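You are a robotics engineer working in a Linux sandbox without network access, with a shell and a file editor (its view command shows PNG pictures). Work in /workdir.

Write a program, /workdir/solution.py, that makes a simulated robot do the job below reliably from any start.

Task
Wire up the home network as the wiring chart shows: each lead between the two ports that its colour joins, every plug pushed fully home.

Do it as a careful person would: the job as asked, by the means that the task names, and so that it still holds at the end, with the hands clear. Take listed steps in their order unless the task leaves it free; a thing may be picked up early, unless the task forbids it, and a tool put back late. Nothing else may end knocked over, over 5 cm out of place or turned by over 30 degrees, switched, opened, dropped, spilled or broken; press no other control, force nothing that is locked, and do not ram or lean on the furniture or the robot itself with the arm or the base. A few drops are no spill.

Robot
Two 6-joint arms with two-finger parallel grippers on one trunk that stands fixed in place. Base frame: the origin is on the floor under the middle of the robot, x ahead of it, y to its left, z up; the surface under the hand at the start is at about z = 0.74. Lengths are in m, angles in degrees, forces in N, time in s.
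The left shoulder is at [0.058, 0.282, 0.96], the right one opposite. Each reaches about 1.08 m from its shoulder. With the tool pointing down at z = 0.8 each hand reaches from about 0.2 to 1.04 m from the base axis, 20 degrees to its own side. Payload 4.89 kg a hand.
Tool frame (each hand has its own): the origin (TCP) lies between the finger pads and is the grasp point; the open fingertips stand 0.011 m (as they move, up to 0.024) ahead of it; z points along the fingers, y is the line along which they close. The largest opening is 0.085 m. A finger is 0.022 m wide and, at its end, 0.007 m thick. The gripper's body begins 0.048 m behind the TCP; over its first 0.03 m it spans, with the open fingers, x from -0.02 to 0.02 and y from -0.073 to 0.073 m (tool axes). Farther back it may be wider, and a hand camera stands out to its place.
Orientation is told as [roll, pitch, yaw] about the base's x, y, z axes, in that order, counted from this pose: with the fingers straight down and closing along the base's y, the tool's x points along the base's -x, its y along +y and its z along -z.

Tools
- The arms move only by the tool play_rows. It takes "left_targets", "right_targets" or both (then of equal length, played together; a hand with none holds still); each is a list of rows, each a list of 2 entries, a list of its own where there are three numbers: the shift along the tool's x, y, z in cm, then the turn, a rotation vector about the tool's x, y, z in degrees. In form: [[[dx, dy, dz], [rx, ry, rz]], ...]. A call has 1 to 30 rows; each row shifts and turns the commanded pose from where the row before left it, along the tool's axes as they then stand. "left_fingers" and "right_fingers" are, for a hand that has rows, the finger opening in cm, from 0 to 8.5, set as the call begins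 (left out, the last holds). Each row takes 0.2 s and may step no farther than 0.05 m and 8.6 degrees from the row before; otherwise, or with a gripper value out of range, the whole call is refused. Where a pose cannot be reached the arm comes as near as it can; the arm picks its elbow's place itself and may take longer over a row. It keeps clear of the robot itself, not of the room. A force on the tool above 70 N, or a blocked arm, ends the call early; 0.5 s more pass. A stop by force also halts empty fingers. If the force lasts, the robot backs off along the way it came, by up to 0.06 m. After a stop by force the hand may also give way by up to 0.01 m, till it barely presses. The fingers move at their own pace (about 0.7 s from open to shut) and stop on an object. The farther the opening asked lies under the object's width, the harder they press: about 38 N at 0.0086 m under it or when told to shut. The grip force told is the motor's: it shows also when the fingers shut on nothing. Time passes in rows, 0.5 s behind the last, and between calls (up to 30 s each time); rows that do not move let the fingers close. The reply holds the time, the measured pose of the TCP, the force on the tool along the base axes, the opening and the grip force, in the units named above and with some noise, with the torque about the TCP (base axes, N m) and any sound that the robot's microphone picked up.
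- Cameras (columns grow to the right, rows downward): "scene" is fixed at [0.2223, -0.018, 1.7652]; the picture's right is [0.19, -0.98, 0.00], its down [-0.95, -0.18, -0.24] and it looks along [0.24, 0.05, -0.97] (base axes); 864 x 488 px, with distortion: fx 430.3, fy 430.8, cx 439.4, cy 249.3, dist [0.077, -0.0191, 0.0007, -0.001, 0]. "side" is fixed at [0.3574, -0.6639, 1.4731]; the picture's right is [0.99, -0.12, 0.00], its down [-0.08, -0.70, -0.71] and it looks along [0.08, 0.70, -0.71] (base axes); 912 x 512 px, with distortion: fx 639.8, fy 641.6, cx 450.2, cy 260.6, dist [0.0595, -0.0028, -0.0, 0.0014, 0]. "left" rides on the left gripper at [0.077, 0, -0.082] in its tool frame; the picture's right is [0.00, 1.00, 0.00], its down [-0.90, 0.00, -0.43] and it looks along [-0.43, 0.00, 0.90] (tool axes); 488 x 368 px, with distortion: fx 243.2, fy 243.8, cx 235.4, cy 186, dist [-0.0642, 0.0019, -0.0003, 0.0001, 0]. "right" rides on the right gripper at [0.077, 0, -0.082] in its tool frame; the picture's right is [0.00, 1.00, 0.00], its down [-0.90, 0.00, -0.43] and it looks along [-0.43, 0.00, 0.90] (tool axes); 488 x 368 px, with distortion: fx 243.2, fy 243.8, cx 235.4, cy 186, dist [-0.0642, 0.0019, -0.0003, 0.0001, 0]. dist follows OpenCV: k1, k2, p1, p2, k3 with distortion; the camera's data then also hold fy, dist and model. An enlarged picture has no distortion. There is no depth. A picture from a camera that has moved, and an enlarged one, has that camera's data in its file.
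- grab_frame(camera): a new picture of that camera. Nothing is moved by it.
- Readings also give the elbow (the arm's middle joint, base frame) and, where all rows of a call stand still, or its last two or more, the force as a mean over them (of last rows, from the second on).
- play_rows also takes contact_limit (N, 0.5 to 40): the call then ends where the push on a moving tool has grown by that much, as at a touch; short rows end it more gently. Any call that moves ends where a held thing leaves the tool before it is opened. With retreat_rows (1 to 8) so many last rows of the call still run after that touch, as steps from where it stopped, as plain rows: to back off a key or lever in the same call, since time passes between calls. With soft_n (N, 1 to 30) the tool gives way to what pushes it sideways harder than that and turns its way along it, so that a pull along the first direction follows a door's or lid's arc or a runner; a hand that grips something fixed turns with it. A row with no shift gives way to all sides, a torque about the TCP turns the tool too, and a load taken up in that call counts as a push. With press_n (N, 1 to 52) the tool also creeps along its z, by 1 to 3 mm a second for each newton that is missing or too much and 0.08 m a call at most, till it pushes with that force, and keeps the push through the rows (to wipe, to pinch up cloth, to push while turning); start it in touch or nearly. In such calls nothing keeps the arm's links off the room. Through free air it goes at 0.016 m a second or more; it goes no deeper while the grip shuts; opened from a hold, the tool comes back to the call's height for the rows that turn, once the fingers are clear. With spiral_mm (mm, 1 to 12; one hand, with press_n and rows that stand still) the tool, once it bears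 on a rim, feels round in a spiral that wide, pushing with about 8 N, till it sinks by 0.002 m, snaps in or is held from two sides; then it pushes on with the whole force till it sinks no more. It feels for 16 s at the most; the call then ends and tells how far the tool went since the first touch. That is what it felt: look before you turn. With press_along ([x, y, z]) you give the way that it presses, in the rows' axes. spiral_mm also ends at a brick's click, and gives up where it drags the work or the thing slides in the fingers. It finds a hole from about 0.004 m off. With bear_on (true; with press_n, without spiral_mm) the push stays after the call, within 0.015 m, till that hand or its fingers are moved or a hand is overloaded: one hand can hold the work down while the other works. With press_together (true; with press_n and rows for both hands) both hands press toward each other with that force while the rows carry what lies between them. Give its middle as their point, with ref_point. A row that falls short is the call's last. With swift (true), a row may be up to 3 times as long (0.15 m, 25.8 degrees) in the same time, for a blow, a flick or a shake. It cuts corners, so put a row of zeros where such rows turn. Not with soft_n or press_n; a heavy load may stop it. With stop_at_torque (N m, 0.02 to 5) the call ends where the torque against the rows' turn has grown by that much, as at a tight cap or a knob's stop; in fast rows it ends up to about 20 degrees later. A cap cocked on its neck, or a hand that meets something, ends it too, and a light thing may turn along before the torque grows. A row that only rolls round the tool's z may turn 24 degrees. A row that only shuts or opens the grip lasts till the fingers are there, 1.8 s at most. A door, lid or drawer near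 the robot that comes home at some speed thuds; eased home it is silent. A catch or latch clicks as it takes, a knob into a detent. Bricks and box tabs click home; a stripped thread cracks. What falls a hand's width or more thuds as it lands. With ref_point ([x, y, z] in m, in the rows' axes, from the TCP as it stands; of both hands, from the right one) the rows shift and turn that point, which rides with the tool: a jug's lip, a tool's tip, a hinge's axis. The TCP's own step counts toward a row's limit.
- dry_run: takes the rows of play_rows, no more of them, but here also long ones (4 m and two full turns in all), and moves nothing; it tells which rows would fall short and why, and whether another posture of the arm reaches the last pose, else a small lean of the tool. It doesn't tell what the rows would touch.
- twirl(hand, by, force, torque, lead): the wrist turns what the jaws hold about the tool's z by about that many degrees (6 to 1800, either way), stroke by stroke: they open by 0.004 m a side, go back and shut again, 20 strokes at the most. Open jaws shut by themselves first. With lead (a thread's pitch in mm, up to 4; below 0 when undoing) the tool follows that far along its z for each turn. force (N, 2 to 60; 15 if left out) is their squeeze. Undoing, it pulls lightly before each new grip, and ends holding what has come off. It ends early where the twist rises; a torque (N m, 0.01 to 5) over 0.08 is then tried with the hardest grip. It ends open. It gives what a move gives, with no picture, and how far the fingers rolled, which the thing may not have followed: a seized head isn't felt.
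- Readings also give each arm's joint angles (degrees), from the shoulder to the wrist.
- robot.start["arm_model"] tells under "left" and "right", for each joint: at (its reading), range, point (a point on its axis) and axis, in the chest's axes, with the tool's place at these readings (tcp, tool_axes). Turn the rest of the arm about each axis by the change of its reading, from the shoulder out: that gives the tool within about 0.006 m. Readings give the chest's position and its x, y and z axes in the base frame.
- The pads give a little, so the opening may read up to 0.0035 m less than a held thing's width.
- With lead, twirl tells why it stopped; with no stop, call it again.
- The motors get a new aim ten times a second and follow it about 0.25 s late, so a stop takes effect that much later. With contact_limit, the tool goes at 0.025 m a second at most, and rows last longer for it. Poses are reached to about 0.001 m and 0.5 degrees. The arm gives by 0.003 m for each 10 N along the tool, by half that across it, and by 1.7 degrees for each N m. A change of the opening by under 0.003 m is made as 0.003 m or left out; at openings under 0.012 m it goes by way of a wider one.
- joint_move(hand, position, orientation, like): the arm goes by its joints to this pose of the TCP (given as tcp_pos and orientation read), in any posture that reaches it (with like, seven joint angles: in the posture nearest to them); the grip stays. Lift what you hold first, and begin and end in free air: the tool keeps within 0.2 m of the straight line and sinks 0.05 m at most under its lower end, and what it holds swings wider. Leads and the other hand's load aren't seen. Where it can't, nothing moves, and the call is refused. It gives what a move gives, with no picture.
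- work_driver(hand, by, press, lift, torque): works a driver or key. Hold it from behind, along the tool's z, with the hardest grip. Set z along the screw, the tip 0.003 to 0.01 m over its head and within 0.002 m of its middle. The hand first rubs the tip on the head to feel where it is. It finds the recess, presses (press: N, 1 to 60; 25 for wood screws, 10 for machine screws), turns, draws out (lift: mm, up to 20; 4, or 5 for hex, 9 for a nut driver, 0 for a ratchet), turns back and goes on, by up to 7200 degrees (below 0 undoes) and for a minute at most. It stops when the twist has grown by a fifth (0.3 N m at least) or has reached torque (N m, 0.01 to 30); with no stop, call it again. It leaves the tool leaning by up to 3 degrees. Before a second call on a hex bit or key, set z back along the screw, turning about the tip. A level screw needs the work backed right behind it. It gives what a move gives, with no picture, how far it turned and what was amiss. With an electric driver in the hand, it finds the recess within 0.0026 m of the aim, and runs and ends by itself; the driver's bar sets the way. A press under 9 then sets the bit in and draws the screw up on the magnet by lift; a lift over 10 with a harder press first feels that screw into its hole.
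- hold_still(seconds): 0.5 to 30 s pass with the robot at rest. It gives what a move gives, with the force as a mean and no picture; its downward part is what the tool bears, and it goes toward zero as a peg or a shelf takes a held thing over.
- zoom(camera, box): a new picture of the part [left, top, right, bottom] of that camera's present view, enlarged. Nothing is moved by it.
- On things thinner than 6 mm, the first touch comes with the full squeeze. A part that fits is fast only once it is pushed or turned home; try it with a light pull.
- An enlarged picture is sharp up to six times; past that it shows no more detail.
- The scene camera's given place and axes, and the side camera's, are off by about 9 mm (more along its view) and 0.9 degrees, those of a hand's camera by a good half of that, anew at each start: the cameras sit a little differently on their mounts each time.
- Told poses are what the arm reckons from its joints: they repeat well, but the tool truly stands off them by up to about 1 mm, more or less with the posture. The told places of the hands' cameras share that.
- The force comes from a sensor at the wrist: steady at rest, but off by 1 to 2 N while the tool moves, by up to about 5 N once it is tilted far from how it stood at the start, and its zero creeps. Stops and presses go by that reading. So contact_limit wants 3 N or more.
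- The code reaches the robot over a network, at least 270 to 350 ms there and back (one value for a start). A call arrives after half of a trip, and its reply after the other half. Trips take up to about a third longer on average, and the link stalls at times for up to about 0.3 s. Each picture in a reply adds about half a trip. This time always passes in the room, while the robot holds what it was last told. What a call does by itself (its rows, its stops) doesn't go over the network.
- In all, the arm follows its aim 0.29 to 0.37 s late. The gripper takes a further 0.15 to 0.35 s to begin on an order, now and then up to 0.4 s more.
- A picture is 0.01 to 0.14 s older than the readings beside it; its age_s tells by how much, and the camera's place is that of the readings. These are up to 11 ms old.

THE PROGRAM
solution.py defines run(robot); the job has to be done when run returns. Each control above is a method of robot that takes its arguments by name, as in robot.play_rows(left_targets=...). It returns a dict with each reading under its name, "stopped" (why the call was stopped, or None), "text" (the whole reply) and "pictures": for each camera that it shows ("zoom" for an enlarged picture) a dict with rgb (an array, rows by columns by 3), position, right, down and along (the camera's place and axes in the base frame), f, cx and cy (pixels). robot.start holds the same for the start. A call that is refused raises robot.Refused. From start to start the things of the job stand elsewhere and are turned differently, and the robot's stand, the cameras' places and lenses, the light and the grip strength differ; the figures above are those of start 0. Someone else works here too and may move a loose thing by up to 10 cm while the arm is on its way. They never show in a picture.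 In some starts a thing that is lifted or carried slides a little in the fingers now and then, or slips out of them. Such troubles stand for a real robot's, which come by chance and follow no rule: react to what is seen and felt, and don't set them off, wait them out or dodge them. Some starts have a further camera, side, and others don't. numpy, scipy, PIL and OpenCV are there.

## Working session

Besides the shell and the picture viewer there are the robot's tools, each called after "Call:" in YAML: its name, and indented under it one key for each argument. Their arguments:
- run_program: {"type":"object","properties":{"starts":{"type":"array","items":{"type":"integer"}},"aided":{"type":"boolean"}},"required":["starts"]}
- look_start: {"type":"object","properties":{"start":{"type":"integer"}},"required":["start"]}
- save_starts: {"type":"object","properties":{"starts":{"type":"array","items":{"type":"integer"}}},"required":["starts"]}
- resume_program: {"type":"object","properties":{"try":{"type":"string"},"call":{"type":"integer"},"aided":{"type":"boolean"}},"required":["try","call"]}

Start 0 reads:
t: 0.0
left_tcp_pos: [0.684, 0.2758, 1.0524]
left_orientation: [0.0, 0.0, 0.0]
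left_ft_force: [0.0, 0.0, 0.0]
left_wrist_torque: [0.0, 0.0, 0.0]
left_gripper_width: 0.0852
left_finger_force: 0.0
left_joint angles: [0.9, 19.2, 0.0, 80.6, 99.8, 90.0, 0.9]
left_elbow: [0.2002, 0.411, 1.3609]
right_tcp_pos: [0.5802, -0.2055, 1.1456]
right_orientation: [0.0, 0.0, 0.1]
right_ft_force: [0.0, 0.0, 0.0]
right_wrist_torque: [0.0, 0.0, 0.0]
right_gripper_width: 0.0852
right_finger_force: 0.1
right_joint angles: [8.6, 7.4, 0.0, 81.7, 89.0, 90.0, 8.5]
right_elbow: [0.113, -0.4049, 1.3811]
chest position: [0.0001, -0.0001, 0.96]
chest axes: [[1.0, 0.0, 0.0], [0.0, 1.0, 0.0], [0.0, 0.0, 1.0]]
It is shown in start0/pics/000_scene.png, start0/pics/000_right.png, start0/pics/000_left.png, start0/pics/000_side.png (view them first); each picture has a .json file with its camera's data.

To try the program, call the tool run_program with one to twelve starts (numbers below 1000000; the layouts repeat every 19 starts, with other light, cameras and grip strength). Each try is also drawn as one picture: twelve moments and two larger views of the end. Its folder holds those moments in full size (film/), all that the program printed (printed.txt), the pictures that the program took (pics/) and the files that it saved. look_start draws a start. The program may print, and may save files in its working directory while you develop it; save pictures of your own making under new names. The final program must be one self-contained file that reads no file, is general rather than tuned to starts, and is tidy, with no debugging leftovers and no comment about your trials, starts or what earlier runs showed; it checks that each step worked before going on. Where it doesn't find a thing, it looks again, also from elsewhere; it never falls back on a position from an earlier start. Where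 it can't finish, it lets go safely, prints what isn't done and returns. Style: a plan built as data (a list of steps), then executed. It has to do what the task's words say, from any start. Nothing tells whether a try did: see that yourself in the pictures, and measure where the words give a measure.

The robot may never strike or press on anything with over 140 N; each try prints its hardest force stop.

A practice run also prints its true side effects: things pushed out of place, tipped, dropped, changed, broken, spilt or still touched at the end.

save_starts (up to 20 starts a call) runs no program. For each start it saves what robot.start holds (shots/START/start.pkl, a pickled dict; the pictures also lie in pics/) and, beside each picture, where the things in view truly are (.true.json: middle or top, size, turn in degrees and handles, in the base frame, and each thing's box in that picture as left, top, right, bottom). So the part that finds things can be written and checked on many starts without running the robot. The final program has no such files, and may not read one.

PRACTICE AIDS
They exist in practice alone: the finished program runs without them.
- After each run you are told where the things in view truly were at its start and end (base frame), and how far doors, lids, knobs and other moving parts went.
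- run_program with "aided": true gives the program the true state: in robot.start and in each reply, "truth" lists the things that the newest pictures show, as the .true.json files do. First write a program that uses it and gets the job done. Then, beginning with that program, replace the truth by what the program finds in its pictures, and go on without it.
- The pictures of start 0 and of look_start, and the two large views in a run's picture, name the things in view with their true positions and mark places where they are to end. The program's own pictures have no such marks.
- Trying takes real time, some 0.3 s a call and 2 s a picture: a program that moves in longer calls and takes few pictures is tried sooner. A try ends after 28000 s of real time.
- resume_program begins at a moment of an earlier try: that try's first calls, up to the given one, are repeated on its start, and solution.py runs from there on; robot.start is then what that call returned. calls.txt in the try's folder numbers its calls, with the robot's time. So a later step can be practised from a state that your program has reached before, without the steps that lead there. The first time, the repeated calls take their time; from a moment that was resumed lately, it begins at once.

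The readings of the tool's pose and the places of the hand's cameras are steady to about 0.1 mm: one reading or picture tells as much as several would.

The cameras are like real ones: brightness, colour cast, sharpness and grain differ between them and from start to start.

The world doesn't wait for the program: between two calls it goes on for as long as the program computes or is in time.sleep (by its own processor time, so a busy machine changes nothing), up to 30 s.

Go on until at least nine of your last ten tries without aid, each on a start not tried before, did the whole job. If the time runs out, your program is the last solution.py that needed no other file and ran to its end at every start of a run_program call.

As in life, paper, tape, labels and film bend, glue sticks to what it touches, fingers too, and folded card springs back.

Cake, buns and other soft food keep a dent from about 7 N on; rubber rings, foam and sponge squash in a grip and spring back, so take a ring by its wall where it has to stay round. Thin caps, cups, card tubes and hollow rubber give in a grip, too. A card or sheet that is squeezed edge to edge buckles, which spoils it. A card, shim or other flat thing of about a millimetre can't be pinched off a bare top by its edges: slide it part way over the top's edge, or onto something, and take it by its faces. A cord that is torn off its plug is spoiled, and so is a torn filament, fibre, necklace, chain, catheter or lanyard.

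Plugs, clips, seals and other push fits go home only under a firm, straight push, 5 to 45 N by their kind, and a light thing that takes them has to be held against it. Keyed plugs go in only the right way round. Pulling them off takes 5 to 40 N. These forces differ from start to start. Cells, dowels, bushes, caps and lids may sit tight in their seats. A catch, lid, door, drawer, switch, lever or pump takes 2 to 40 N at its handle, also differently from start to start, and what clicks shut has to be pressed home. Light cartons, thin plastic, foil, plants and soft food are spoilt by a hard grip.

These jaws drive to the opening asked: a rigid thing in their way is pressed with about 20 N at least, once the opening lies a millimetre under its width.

```bash
cd /workdir; ls -laR . | head -50; cat start0/pics/*.json; nproc; free -g; python3 -c "import cv2, scipy, numpy; print(cv2.__version__, scipy.__version__, numpy.__version__)"; pip list 2>/dev/null
```

```text
.:
total 16
drwxr-xr-x  4 agent agent 4096 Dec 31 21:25 .
drwxr-xr-x 22 root  root  4096 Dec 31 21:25 ..
drwxr-xr-x  2 agent agent 4096 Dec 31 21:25 pics
drwxr-xr-x  3 agent agent 4096 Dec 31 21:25 start0

./pics:
total 8
drwxr-xr-x 2 agent agent 4096 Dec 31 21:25 .
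drwxr-xr-x 4 agent agent 4096 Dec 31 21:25 ..

./start0:
total 12
drwxr-xr-x 3 agent agent 4096 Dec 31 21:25 .
drwxr-xr-x 4 agent agent 4096 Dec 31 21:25 ..
drwxr-xr-x 2 agent agent 4096 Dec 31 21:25 pics

./start0/pics:
total 1844
drwxr-xr-x 2 agent agent   4096 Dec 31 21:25 .
drwxr-xr-x 3 agent agent   4096 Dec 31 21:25 ..
-rw-r--r-- 1 agent agent    271 Jan  1  1970 000_left.json
-rw-r--r-- 1 agent agent 255454 Jan  1  1970 000_left.png
-rw-r--r-- 1 agent agent    275 Jan  1  1970 000_right.json
-rw-r--r-- 1 agent agent 291225 Jan  1  1970 000_right.png
-rw-r--r-- 1 agent agent    275 Jan  1  1970 000_scene.json
-rw-r--r-- 1 agent agent 693661 Jan  1  1970 000_scene.png
-rw-r--r-- 1 agent agent    274 Jan  1  1970 000_side.json
-rw-r--r-- 1 agent agent 611738 Jan  1  1970 000_side.png
{"position": [0.6074, 0.2752, 1.1339], "right": [0.001, 1.0, 0.001], "down": [0.9026, -0.0014, 0.4306], "along": [0.4306, 0.0005, -0.9026], "f": 243.2, "cx": 235.4, "cy": 186.0, "fy": 243.8, "dist": [-0.0642, 0.0019, -0.0003, 0.0001, 0], "model": "radial", "age_s": 0.07}{"position": [0.5025, -0.2053, 1.2271], "right": [-0.0004, 1.0, 0.0005], "down": [0.9028, 0.0002, 0.4302], "along": [0.4302, 0.0006, -0.9028], "f": 243.2, "cx": 235.4, "cy": 186.0, "fy": 243.8, "dist": [-0.0642, 0.0019, -0.0003, 0.0001, 0], "model": "radial", "age_s": 0.069}{"position": [0.2223, -0.018, 1.7652], "right": [0.1878, -0.9822, 0.0], "down": [-0.9525, -0.1821, -0.2442], "along": [0.2398, 0.0459, -0.9697], "f": 430.3, "cx": 439.4, "cy": 249.3, "fy": 430.8, "dist": [0.077, -0.0191, 0.0007, -0.001, 0], "model": "radial", "age_s": 0.081}{"position": [0.3574, -0.6639, 1.4731], "right": [0.9933, -0.1159, 0.0], "down": [-0.0818, -0.7009, -0.7085], "along": [0.0821, 0.7038, -0.7057], "f": 639.8, "cx": 450.2, "cy": 260.6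, "fy": 641.6, "dist": [0.0595, -0.0028, -0.0, 0.0014, 0], "model": "radial", "age_s": 0.08}2
               total        used        free      shared  buff/cache   available
Mem:               3           0           3           0           0           3
Swap:              0           0           0
4.12.0 1.16.1 2.3.5
```

View /workdir/start0/pics/000_scene.png

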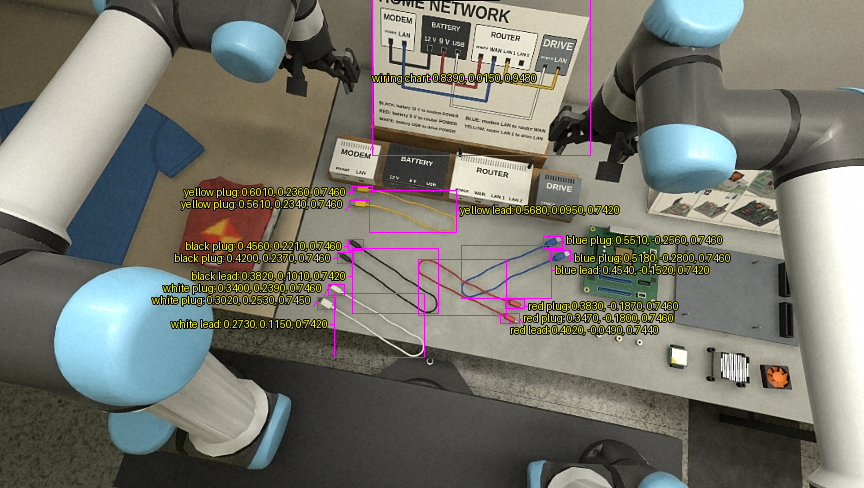

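View /workdir/start0/pics/000_side.png

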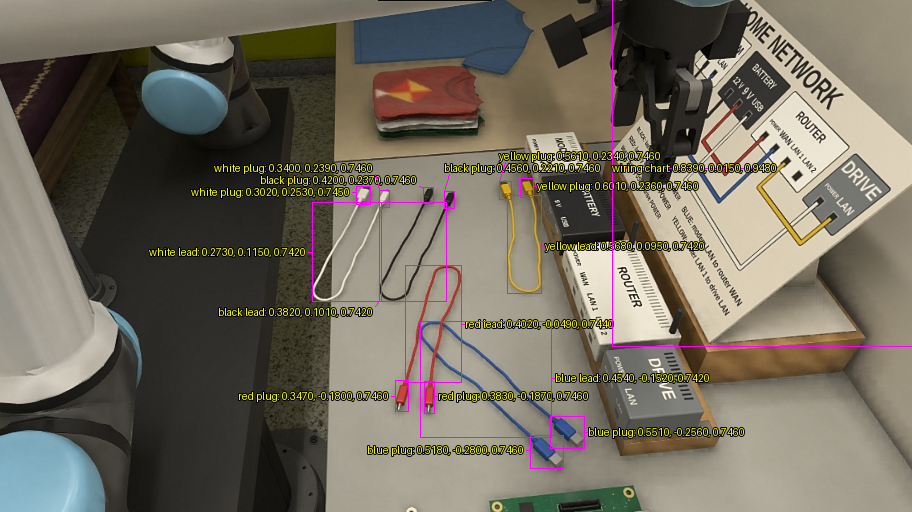

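View /workdir/start0/pics/000_left.png

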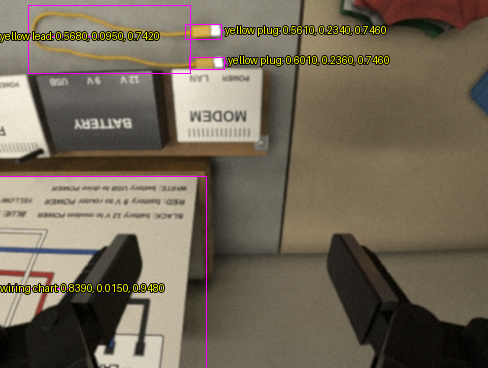

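View /workdir/start0/pics/000_right.png

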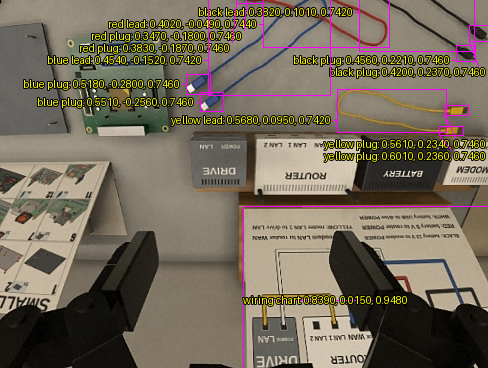

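Call:
save_starts:
  starts: [0,1,2,3,4,5,6,7,8,9,10,11,12,13,14,15,16,17,18]

```text
shots/0: start.pkl, pics/000_scene.true.json, pics/000_right.true.json, pics/000_left.true.json, pics/000_side.true.json
shots/1: start.pkl, pics/000_scene.true.json, pics/000_right.true.json, pics/000_left.true.json, pics/000_side.true.json
shots/2: start.pkl, pics/000_scene.true.json, pics/000_right.true.json, pics/000_left.true.json, pics/000_side.true.json
shots/3: start.pkl, pics/000_scene.true.json, pics/000_right.true.json, pics/000_left.true.json, pics/000_side.true.json
shots/4: start.pkl, pics/000_scene.true.json, pics/000_right.true.json, pics/000_left.true.json, pics/000_side.true.json
shots/5: start.pkl, pics/000_scene.true.json, pics/000_right.true.json, pics/000_left.true.json, pics/000_side.true.json
shots/6: start.pkl, pics/000_scene.true.json, pics/000_right.true.json, pics/000_left.true.json, pics/000_side.true.json
shots/7: start.pkl, pics/000_scene.true.json, pics/000_right.true.json, pics/000_left.true.json, pics/000_side.true.json
shots/8: start.pkl, pics/000_scene.true.json, pics/000_right.true.json, pics/000_left.true.json, pics/000_side.true.json
shots/9: start.pkl, pics/000_scene.true.json, pics/000_right.true.json, pics/000_left.true.json, pics/000_side.true.json
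shots/10: start.pkl, pics/000_scene.true.json, pics/000_right.true.json, pics/000_left.true.json, pics/000_side.true.json
shots/11: start.pkl, pics/000_scene.true.json, pics/000_right.true.json, pics/000_left.true.json, pics/000_side.true.json
shots/12: start.pkl, pics/000_scene.true.json, pics/000_right.true.json, pics/000_left.true.json, pics/000_side.true.json
shots/13: start.pkl, pics/000_scene.true.json, pics/000_right.true.json, pics/000_left.true.json, pics/000_side.true.json
shots/14: start.pkl, pics/000_scene.true.json, pics/000_right.true.json, pics/000_left.true.json, pics/000_side.true.json
shots/15: start.pkl, pics/000_scene.true.json, pics/000_right.true.json, pics/000_left.true.json, pics/000_side.true.json
shots/16: start.pkl, pics/000_scene.true.json, pics/000_right.true.json, pics/000_left.true.json, pics/000_side.true.json
shots/17: start.pkl, pics/000_scene.true.json, pics/000_right.true.json, pics/000_left.true.json, pics/000_side.true.json
shots/18: start.pkl, pics/000_scene.true.json, pics/000_right.true.json, pics/000_left.true.json, pics/000_side.true.json
```

```bash
cd /workdir; ls shots/0 shots/0/pics; cat shots/0/pics/000_scene.true.json; python3 -c "
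import pickle
d=pickle.load(open('shots/0/start.pkl','rb'))
for k,v in d.items():
    if k=='pictures':
        for c,p in v.items():
            print(c,{kk:(vv if kk!='rgb' else vv.shape) for kk,vv in p.items()})
    else: print(k,':',v)
"
```

```text
shots/0:
pics
start.pkl

shots/0/pics:
000_left.json
000_left.png
000_left.true.json
000_right.json
000_right.png
000_right.true.json
000_scene.json
000_scene.png
000_scene.true.json
000_side.json
000_side.png
000_side.true.json
{"time_s": 0.0, "things": [{"name": "black lead", "centre": [0.382, 0.101, 0.742], "corners": [[0.326, 0.012, 0.742], [0.354, -0.002, 0.742], [0.448, 0.202, 0.746], [0.411, 0.218, 0.746]], "top_z": 0.746, "box": [352, 248, 438, 313]}, {"name": "black plug", "centre": [0.42, 0.237, 0.746], "size": [0.012, 0.012, 0.046], "yaw": -24.0, "tilt": 90, "foot_top_z": [0.74, 0.752], "box": [337, 252, 353, 263]}, {"name": "black plug", "centre": [0.456, 0.221, 0.746], "size": [0.012, 0.012, 0.046], "yaw": -24.0, "tilt": 90, "foot_top_z": [0.74, 0.752], "box": [348, 239, 363, 250]}, {"name": "red lead", "centre": [0.402, -0.049, 0.744], "corners": [[0.353, -0.16, 0.746], [0.386, -0.167, 0.747], [0.449, 0.048, 0.742], [0.422, 0.056, 0.742]], "top_z": 0.747, "box": [418, 259, 506, 315]}, {"name": "red plug", "centre": [0.347, -0.18, 0.746], "size": [0.012, 0.012, 0.046], "yaw": 163.0, "tilt": 90, "foot_top_z": [0.74, 0.752], "box": [500, 313, 519, 323]}, {"name": "red plug", "centre": [0.383, -0.187, 0.746], "size": [0.012, 0.012, 0.046], "yaw": 170.0, "tilt": 88, "foot_top_z": [0.74, 0.753], "box": [505, 299, 524, 308]}, {"name": "white lead", "centre": [0.273, 0.115, 0.742], "corners": [[0.222, 0.023, 0.74], [0.251, 0.01, 0.742], [0.333, 0.22, 0.746], [0.295, 0.234, 0.745]], "top_z": 0.746, "box": [334, 293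, 424, 357]}, {"name": "white plug", "centre": [0.302, 0.253, 0.745], "size": [0.017, 0.01, 0.045], "yaw": -20.0, "tilt": 90, "foot_top_z": [0.74, 0.75], "box": [317, 297, 335, 309]}, {"name": "white plug", "centre": [0.34, 0.239, 0.746], "size": [0.012, 0.012, 0.046], "yaw": -20.0, "tilt": 90, "foot_top_z": [0.74, 0.752], "box": [328, 284, 344, 295]}, {"name": "blue lead", "centre": [0.454, -0.152, 0.742], "corners": [[0.38, -0.073, 0.742], [0.506, -0.262, 0.746], [0.538, -0.238, 0.746], [0.404, -0.057, 0.742]], "top_z": 0.746, "box": [461, 245, 551, 298]}, {"name": "blue plug", "centre": [0.518, -0.28, 0.746], "size": [0.015, 0.013, 0.049], "yaw": -146.0, "tilt": 90, "foot_top_z": [0.74, 0.753], "box": [550, 250, 570, 261]}, {"name": "blue plug", "centre": [0.551, -0.256, 0.746], "size": [0.015, 0.013, 0.049], "yaw": -146.0, "tilt": 90, "foot_top_z": [0.74, 0.753], "box": [543, 236, 562, 248]}, {"name": "yellow lead", "centre": [0.568, 0.095, 0.742], "corners": [[0.535, 0.0, 0.742], [0.566, -0.01, 0.742], [0.602, 0.214, 0.746], [0.562, 0.211, 0.746]], "top_z": 0.746, "box": [369, 190, 456, 232]}, {"name": "yellow plug", "centre": [0.561, 0.234, 0.746], "size": [0.015, 0.013, 0.049], "yaw": 4.0, "tilt": 90, "foot_top_z": [0.74, 0.753], "box": [349, 200, 369, 207]}, {"name": "yellow plug", "centre": [0.601, 0.236, 0.746], "size": [0.015, 0.013, 0.049], "yaw": 4.0, "tilt": 90, "foot_top_z": [0.74, 0.753], "box": [352, 186, 372, 193]}, {"name": "wiring chart", "centre": [0.839, 0.015, 0.948], "size": [0.42, 0.193, 0.265], "yaw": -90.0, "tilt": 0, "foot_top_z": [0.815, 1.08], "box": [372, -1, 590, 155]}]}stopped : None
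text : t: 0.0
left_tcp_pos: [0.684, 0.2758, 1.0524]
left_orientation: [0.0, 0.0, 0.0]
left_ft_force: [0.0, 0.0, 0.0]
left_wrist_torque: [0.0, 0.0, 0.0]
left_gripper_width: 0.0852
left_finger_force: 0.0
left_joint angles: [0.9, 19.2, 0.0, 80.6, 99.8, 90.0, 0.9]
left_elbow: [0.2002, 0.411, 1.3609]
right_tcp_pos: [0.5802, -0.2055, 1.1456]
right_orientation: [0.0, 0.0, 0.1]
right_ft_force: [0.0, 0.0, 0.0]
right_wrist_torque: [0.0, 0.0, 0.0]
right_gripper_width: 0.0852
right_finger_force: 0.1
right_joint angles: [8.6, 7.4, 0.0, 81.7, 89.0, 90.0, 8.5]
right_elbow: [0.113, -0.4049, 1.3811]
chest position: [0.0001, -0.0001, 0.96]
chest axes: [[1.0, 0.0, 0.0], [0.0, 1.0, 0.0], [0.0, 0.0, 1.0]]
t : 0.0
left_tcp_pos : [0.684, 0.2758, 1.0524]
left_orientation : [0.0, 0.0, 0.0]
left_ft_force : [0.0, 0.0, 0.0]
left_wrist_torque : [0.0, 0.0, 0.0]
left_gripper_width : 0.0852
left_finger_force : 0.0
left_joint angles : [0.9, 19.2, 0.0, 80.6, 99.8, 90.0, 0.9]
left_elbow : [0.2002, 0.411, 1.3609]
right_tcp_pos : [0.5802, -0.2055, 1.1456]
right_orientation : [0.0, 0.0, 0.1]
right_ft_force : [0.0, 0.0, 0.0]
right_wrist_torque : [0.0, 0.0, 0.0]
right_gripper_width : 0.0852
right_finger_force : 0.1
right_joint angles : [8.6, 7.4, 0.0, 81.7, 89.0, 90.0, 8.5]
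right_elbow : [0.113, -0.4049, 1.3811]
chest position : [0.0001, -0.0001, 0.96]
chest axes : [[1.0, 0.0, 0.0], [0.0, 1.0, 0.0], [0.0, 0.0, 1.0]]
scene {'position': array([ 0.2223, -0.018 ,  1.7652]), 'right': array([ 0.1878, -0.9822,  0.    ]), 'down': array([-0.9525, -0.1821, -0.2442]), 'along': array([ 0.2398,  0.0459, -0.9697]), 'f': 430.3, 'cx': 439.4, 'cy': 249.3, 'fy': 430.8, 'dist': array([ 0.077 , -0.0191,  0.0007, -0.001 ,  0.    ]), 'model': 'radial', 'age_s': 0.081, 'rgb': (488, 864, 3)}
right {'position': array([ 0.5025, -0.2053,  1.2271]), 'right': array([-4.e-04,  1.e+00,  5.e-04]), 'down': array([9.028e-01, 2.000e-04, 4.302e-01]), 'along': array([ 4.302e-01,  6.000e-04, -9.028e-01]), 'f': 243.2, 'cx': 235.4, 'cy': 186.0, 'fy': 243.8, 'dist': array([-0.0642,  0.0019, -0.0003,  0.0001,  0.    ]), 'model': 'radial', 'age_s': 0.069, 'rgb': (368, 488, 3)}
left {'position': array([0.6074, 0.2752, 1.1339]), 'right': array([0.001, 1.   , 0.001]), 'down': array([ 0.9026, -0.0014,  0.4306]), 'along': array([ 4.306e-01,  5.000e-04, -9.026e-01]), 'f': 243.2, 'cx': 235.4, 'cy': 186.0, 'fy': 243.8, 'dist': array([-0.0642,  0.0019, -0.0003,  0.0001,  0.    ]), 'model': 'radial', 'age_s': 0.07, 'rgb': (368, 488, 3)}
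side {'position': array([ 0.3574, -0.6639,  1.4731]), 'right': array([ 0.9933, -0.1159,  0.    ]), 'down': array([-0.0818, -0.7009, -0.7085]), 'along': array([ 0.0821,  0.7038, -0.7057]), 'f': 639.8, 'cx': 450.2, 'cy': 260.6, 'fy': 641.6, 'dist': array([ 0.0595, -0.0028, -0.    ,  0.0014,  0.    ]), 'model': 'radial', 'age_s': 0.08, 'rgb': (512, 912, 3)}
arm_model : {'left': {'at': [0.93, 19.23, 0.0, 80.57, 99.78, 90.0, 0.95], 'range': [[-170.0, 170.0], [-95.0, 112.0], [0.0, 0.0], [2.0, 164.0], [-66.0, 273.0], [-170.0, 170.0], [-175.0, 175.0]], 'point': [[0.06, 0.42, 0.0], [0.0578, 0.282, 0.0], [0.0578, 0.282, 0.0], [0.1999, 0.4107, 0.4013], [0.5861, 0.4045, 0.3345], [0.584, 0.2775, 0.3345], [0.684, 0.2759, 0.2345]], 'axis': [[0.0, 0.0, -1.0], [0.0162, 0.9999, 0.0], [0.0, 0.0, 0.0], [0.0162, 0.9999, 0.0], [-0.0162, -0.9999, 0.0], [0.9999, -0.0162, -0.0005], [0.0005, 0.0, 1.0]], 'slides': [False, False, False, False, False, False, False], 'tcp': [0.6839, 0.2759, 0.0924], 'tool_axes': [[-1.0, -0.0004, 0.0005], [-0.0004, 1.0, 0.0], [-0.0005, 0.0, -1.0]]}, 'right': {'at': [8.65, 7.4, 0.0, 81.69, 89.04, 90.04, 8.54], 'range': [[-170.0, 170.0], [-95.0, 112.0], [0.0, 0.0], [2.0, 164.0], [-66.0, 273.0], [-170.0, 170.0], [-175.0, 175.0]], 'point': [[0.06, -0.42, 0.0], [0.0393, -0.2836, 0.0], [0.0393, -0.2836, 0.0], [0.1131, -0.4048, 0.4215], [0.5006, -0.3459, 0.4277], [0.4815, -0.2204, 0.4277], [0.5803, -0.2054, 0.3276]], 'axis': [[0.0, 0.0, 1.0], [-0.1503, 0.9886, 0.0], [0.0, 0.0, 0.0], [-0.1503, 0.9886, 0.0], [0.1503, -0.9886, 0.0], [-0.9886, -0.1503, 0.0008], [-0.0007, -0.0007, -1.0]], 'slides': [False, False, False, False, False, False, False], 'tcp': [0.5802, -0.2055, 0.1855], 'tool_axes': [[-1.0, -0.0018, 0.0007], [-0.0018, 1.0, -0.0007], [-0.0007, -0.0007, -1.0]]}}
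```

```bash
cd /workdir; mkdir -p view; python3 -c "
import pickle, numpy as np, cv2
ims=[]
for s in range(19):
    d=pickle.load(open(f'shots/{s}/start.pkl','rb'))
    p=d['pictures']['scene']
    print(s, p['rgb'].shape, np.round(p['position'],2), np.round(p['along'],2), p['f'], d['left_tcp_pos'], d['right_tcp_pos'], d['chest position'], d['pictures']['left']['rgb'].shape, d['pictures']['left']['f'])
    im=p['rgb'][:,:,::-1].copy()
    cv2.putText(im,str(s),(10,30),0,1,(0,0,255),2)
    ims.append(cv2.resize(im,(864,488)))
ims.append(ims[0]*0)
for k in range(5):
    a=ims[4*k:4*k+4]
    cv2.imwrite(f'view/scene{k}.png',np.vstack([np.hstack(a[:2]),np.hstack(a[2:])]))
"
```

```text
0 (488, 864, 3) [ 0.22 -0.02  1.77] [ 0.24  0.05 -0.97] 430.3 [0.684, 0.2758, 1.0524] [0.5802, -0.2055, 1.1456] [0.0001, -0.0001, 0.96] (368, 488, 3) 243.2
1 (488, 864, 3) [ 0.36 -0.63  1.44] [ 0.14  0.69 -0.71] 656.4 [0.6103, 0.3509, 1.0883] [0.5601, -0.1971, 1.068] [0.0, 0.0001, 0.9602] (368, 488, 3) 243.2
2 (488, 864, 3) [ 0.45 -0.04  1.77] [ 0.1   0.01 -1.  ] 445.9 [0.5395, 0.1529, 1.1414] [0.5246, -0.1974, 1.0882] [0.0, 0.0001, 0.96] (368, 488, 3) 243.2
3 (488, 864, 3) [0.06 0.73 1.49] [ 0.38 -0.6  -0.71] 656.4 [0.5953, 0.4624, 1.1081] [0.5984, -0.1784, 1.1066] [-0.0001, 0.0, 0.96] (368, 488, 3) 243.2
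4 (488, 864, 3) [0.23 0.13 1.74] [ 0.25 -0.06 -0.97] 424.3 [0.5512, 0.3232, 1.1397] [0.5298, -0.1842, 1.1352] [0.0001, -0.0001, 0.96] (368, 488, 3) 243.2
5 (488, 864, 3) [0.18 0.59 1.45] [ 0.29 -0.6  -0.75] 656.4 [0.5231, 0.2001, 1.094] [0.6479, -0.2867, 1.0608] [-0.0001, 0.0001, 0.96] (368, 488, 3) 243.2
6 (488, 864, 3) [0.19 0.7  1.43] [ 0.36 -0.67 -0.65] 648.3 [0.6725, 0.3786, 1.099] [0.5332, -0.1731, 1.1336] [-0.0, -0.0002, 0.9602] (368, 488, 3) 243.2
7 (488, 864, 3) [0.27 0.12 1.74] [ 0.19 -0.11 -0.97] 409.3 [0.513, 0.3055, 1.0712] [0.633, -0.2881, 1.0723] [-0.0001, -0.0, 0.96] (368, 488, 3) 243.2
8 (488, 864, 3) [0.14 0.13 1.72] [ 0.38  0.06 -0.92] 451.3 [0.5096, 0.4403, 1.0878] [0.5557, -0.0738, 1.0502] [0.0001, 0.0002, 0.9599] (368, 488, 3) 243.2
9 (488, 864, 3) [ 0.25 -0.64  1.48] [ 0.2   0.63 -0.75] 656.4 [0.5775, 0.1637, 1.0633] [0.5681, -0.238, 1.1382] [-0.0, 0.0001, 0.9599] (368, 488, 3) 243.2
10 (488, 864, 3) [ 0.24 -0.03  1.74] [ 0.26  0.1  -0.96] 429.9 [0.4637, 0.3159, 1.1186] [0.5836, -0.1618, 1.0821] [0.0001, 0.0, 0.9599] (368, 488, 3) 243.2
11 (488, 864, 3) [0.39 0.17 1.8 ] [ 0.1  -0.12 -0.99] 485.4 [0.5057, 0.3293, 1.1452] [0.5352, -0.1656, 1.1226] [0.0002, -0.0, 0.9601] (368, 488, 3) 243.2
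12 (488, 864, 3) [0.28 0.04 1.82] [ 0.21  0.06 -0.98] 384.4 [0.6295, 0.4679, 1.1466] [0.6075, -0.1065, 1.06] [-0.0001, 0.0002, 0.9601] (368, 488, 3) 243.2
13 (488, 864, 3) [ 0.06 -0.64  1.41] [ 0.39  0.67 -0.63] 656.4 [0.5461, 0.2535, 1.089] [0.67, -0.2569, 1.0717] [-0.0, -0.0001, 0.96] (368, 488, 3) 243.2
14 (488, 864, 3) [ 0.07 -0.63  1.38] [ 0.5   0.66 -0.56] 572.9 [0.5693, 0.2627, 1.0557] [0.6167, -0.2645, 1.0539] [-0.0, 0.0001, 0.9601] (368, 488, 3) 243.2
15 (488, 864, 3) [ 0.22 -0.67  1.16] [ 0.36  0.86 -0.35] 656.4 [0.5527, 0.3732, 1.0515] [0.6549, -0.2275, 1.0556] [0.0001, 0.0002, 0.9601] (368, 488, 3) 243.2
16 (488, 864, 3) [0.16 0.06 1.7 ] [ 0.37 -0.13 -0.92] 423.0 [0.5375, 0.1576, 1.0859] [0.5261, -0.1936, 1.116] [-0.0001, -0.0, 0.9599] (368, 488, 3) 243.2
17 (488, 864, 3) [0.15 0.71 1.48] [ 0.32 -0.58 -0.75] 656.4 [0.5652, 0.4245, 1.1418] [0.553, -0.09, 1.0974] [-0.0001, -0.0001, 0.9601] (368, 488, 3) 243.2
18 (488, 864, 3) [ 0.14 -0.6   1.4 ] [ 0.31  0.72 -0.62] 587.3 [0.5842, 0.3365, 1.1301] [0.5504, -0.1042, 1.0614] [0.0001, -0.0001, 0.9598] (368, 488, 3) 243.2
```

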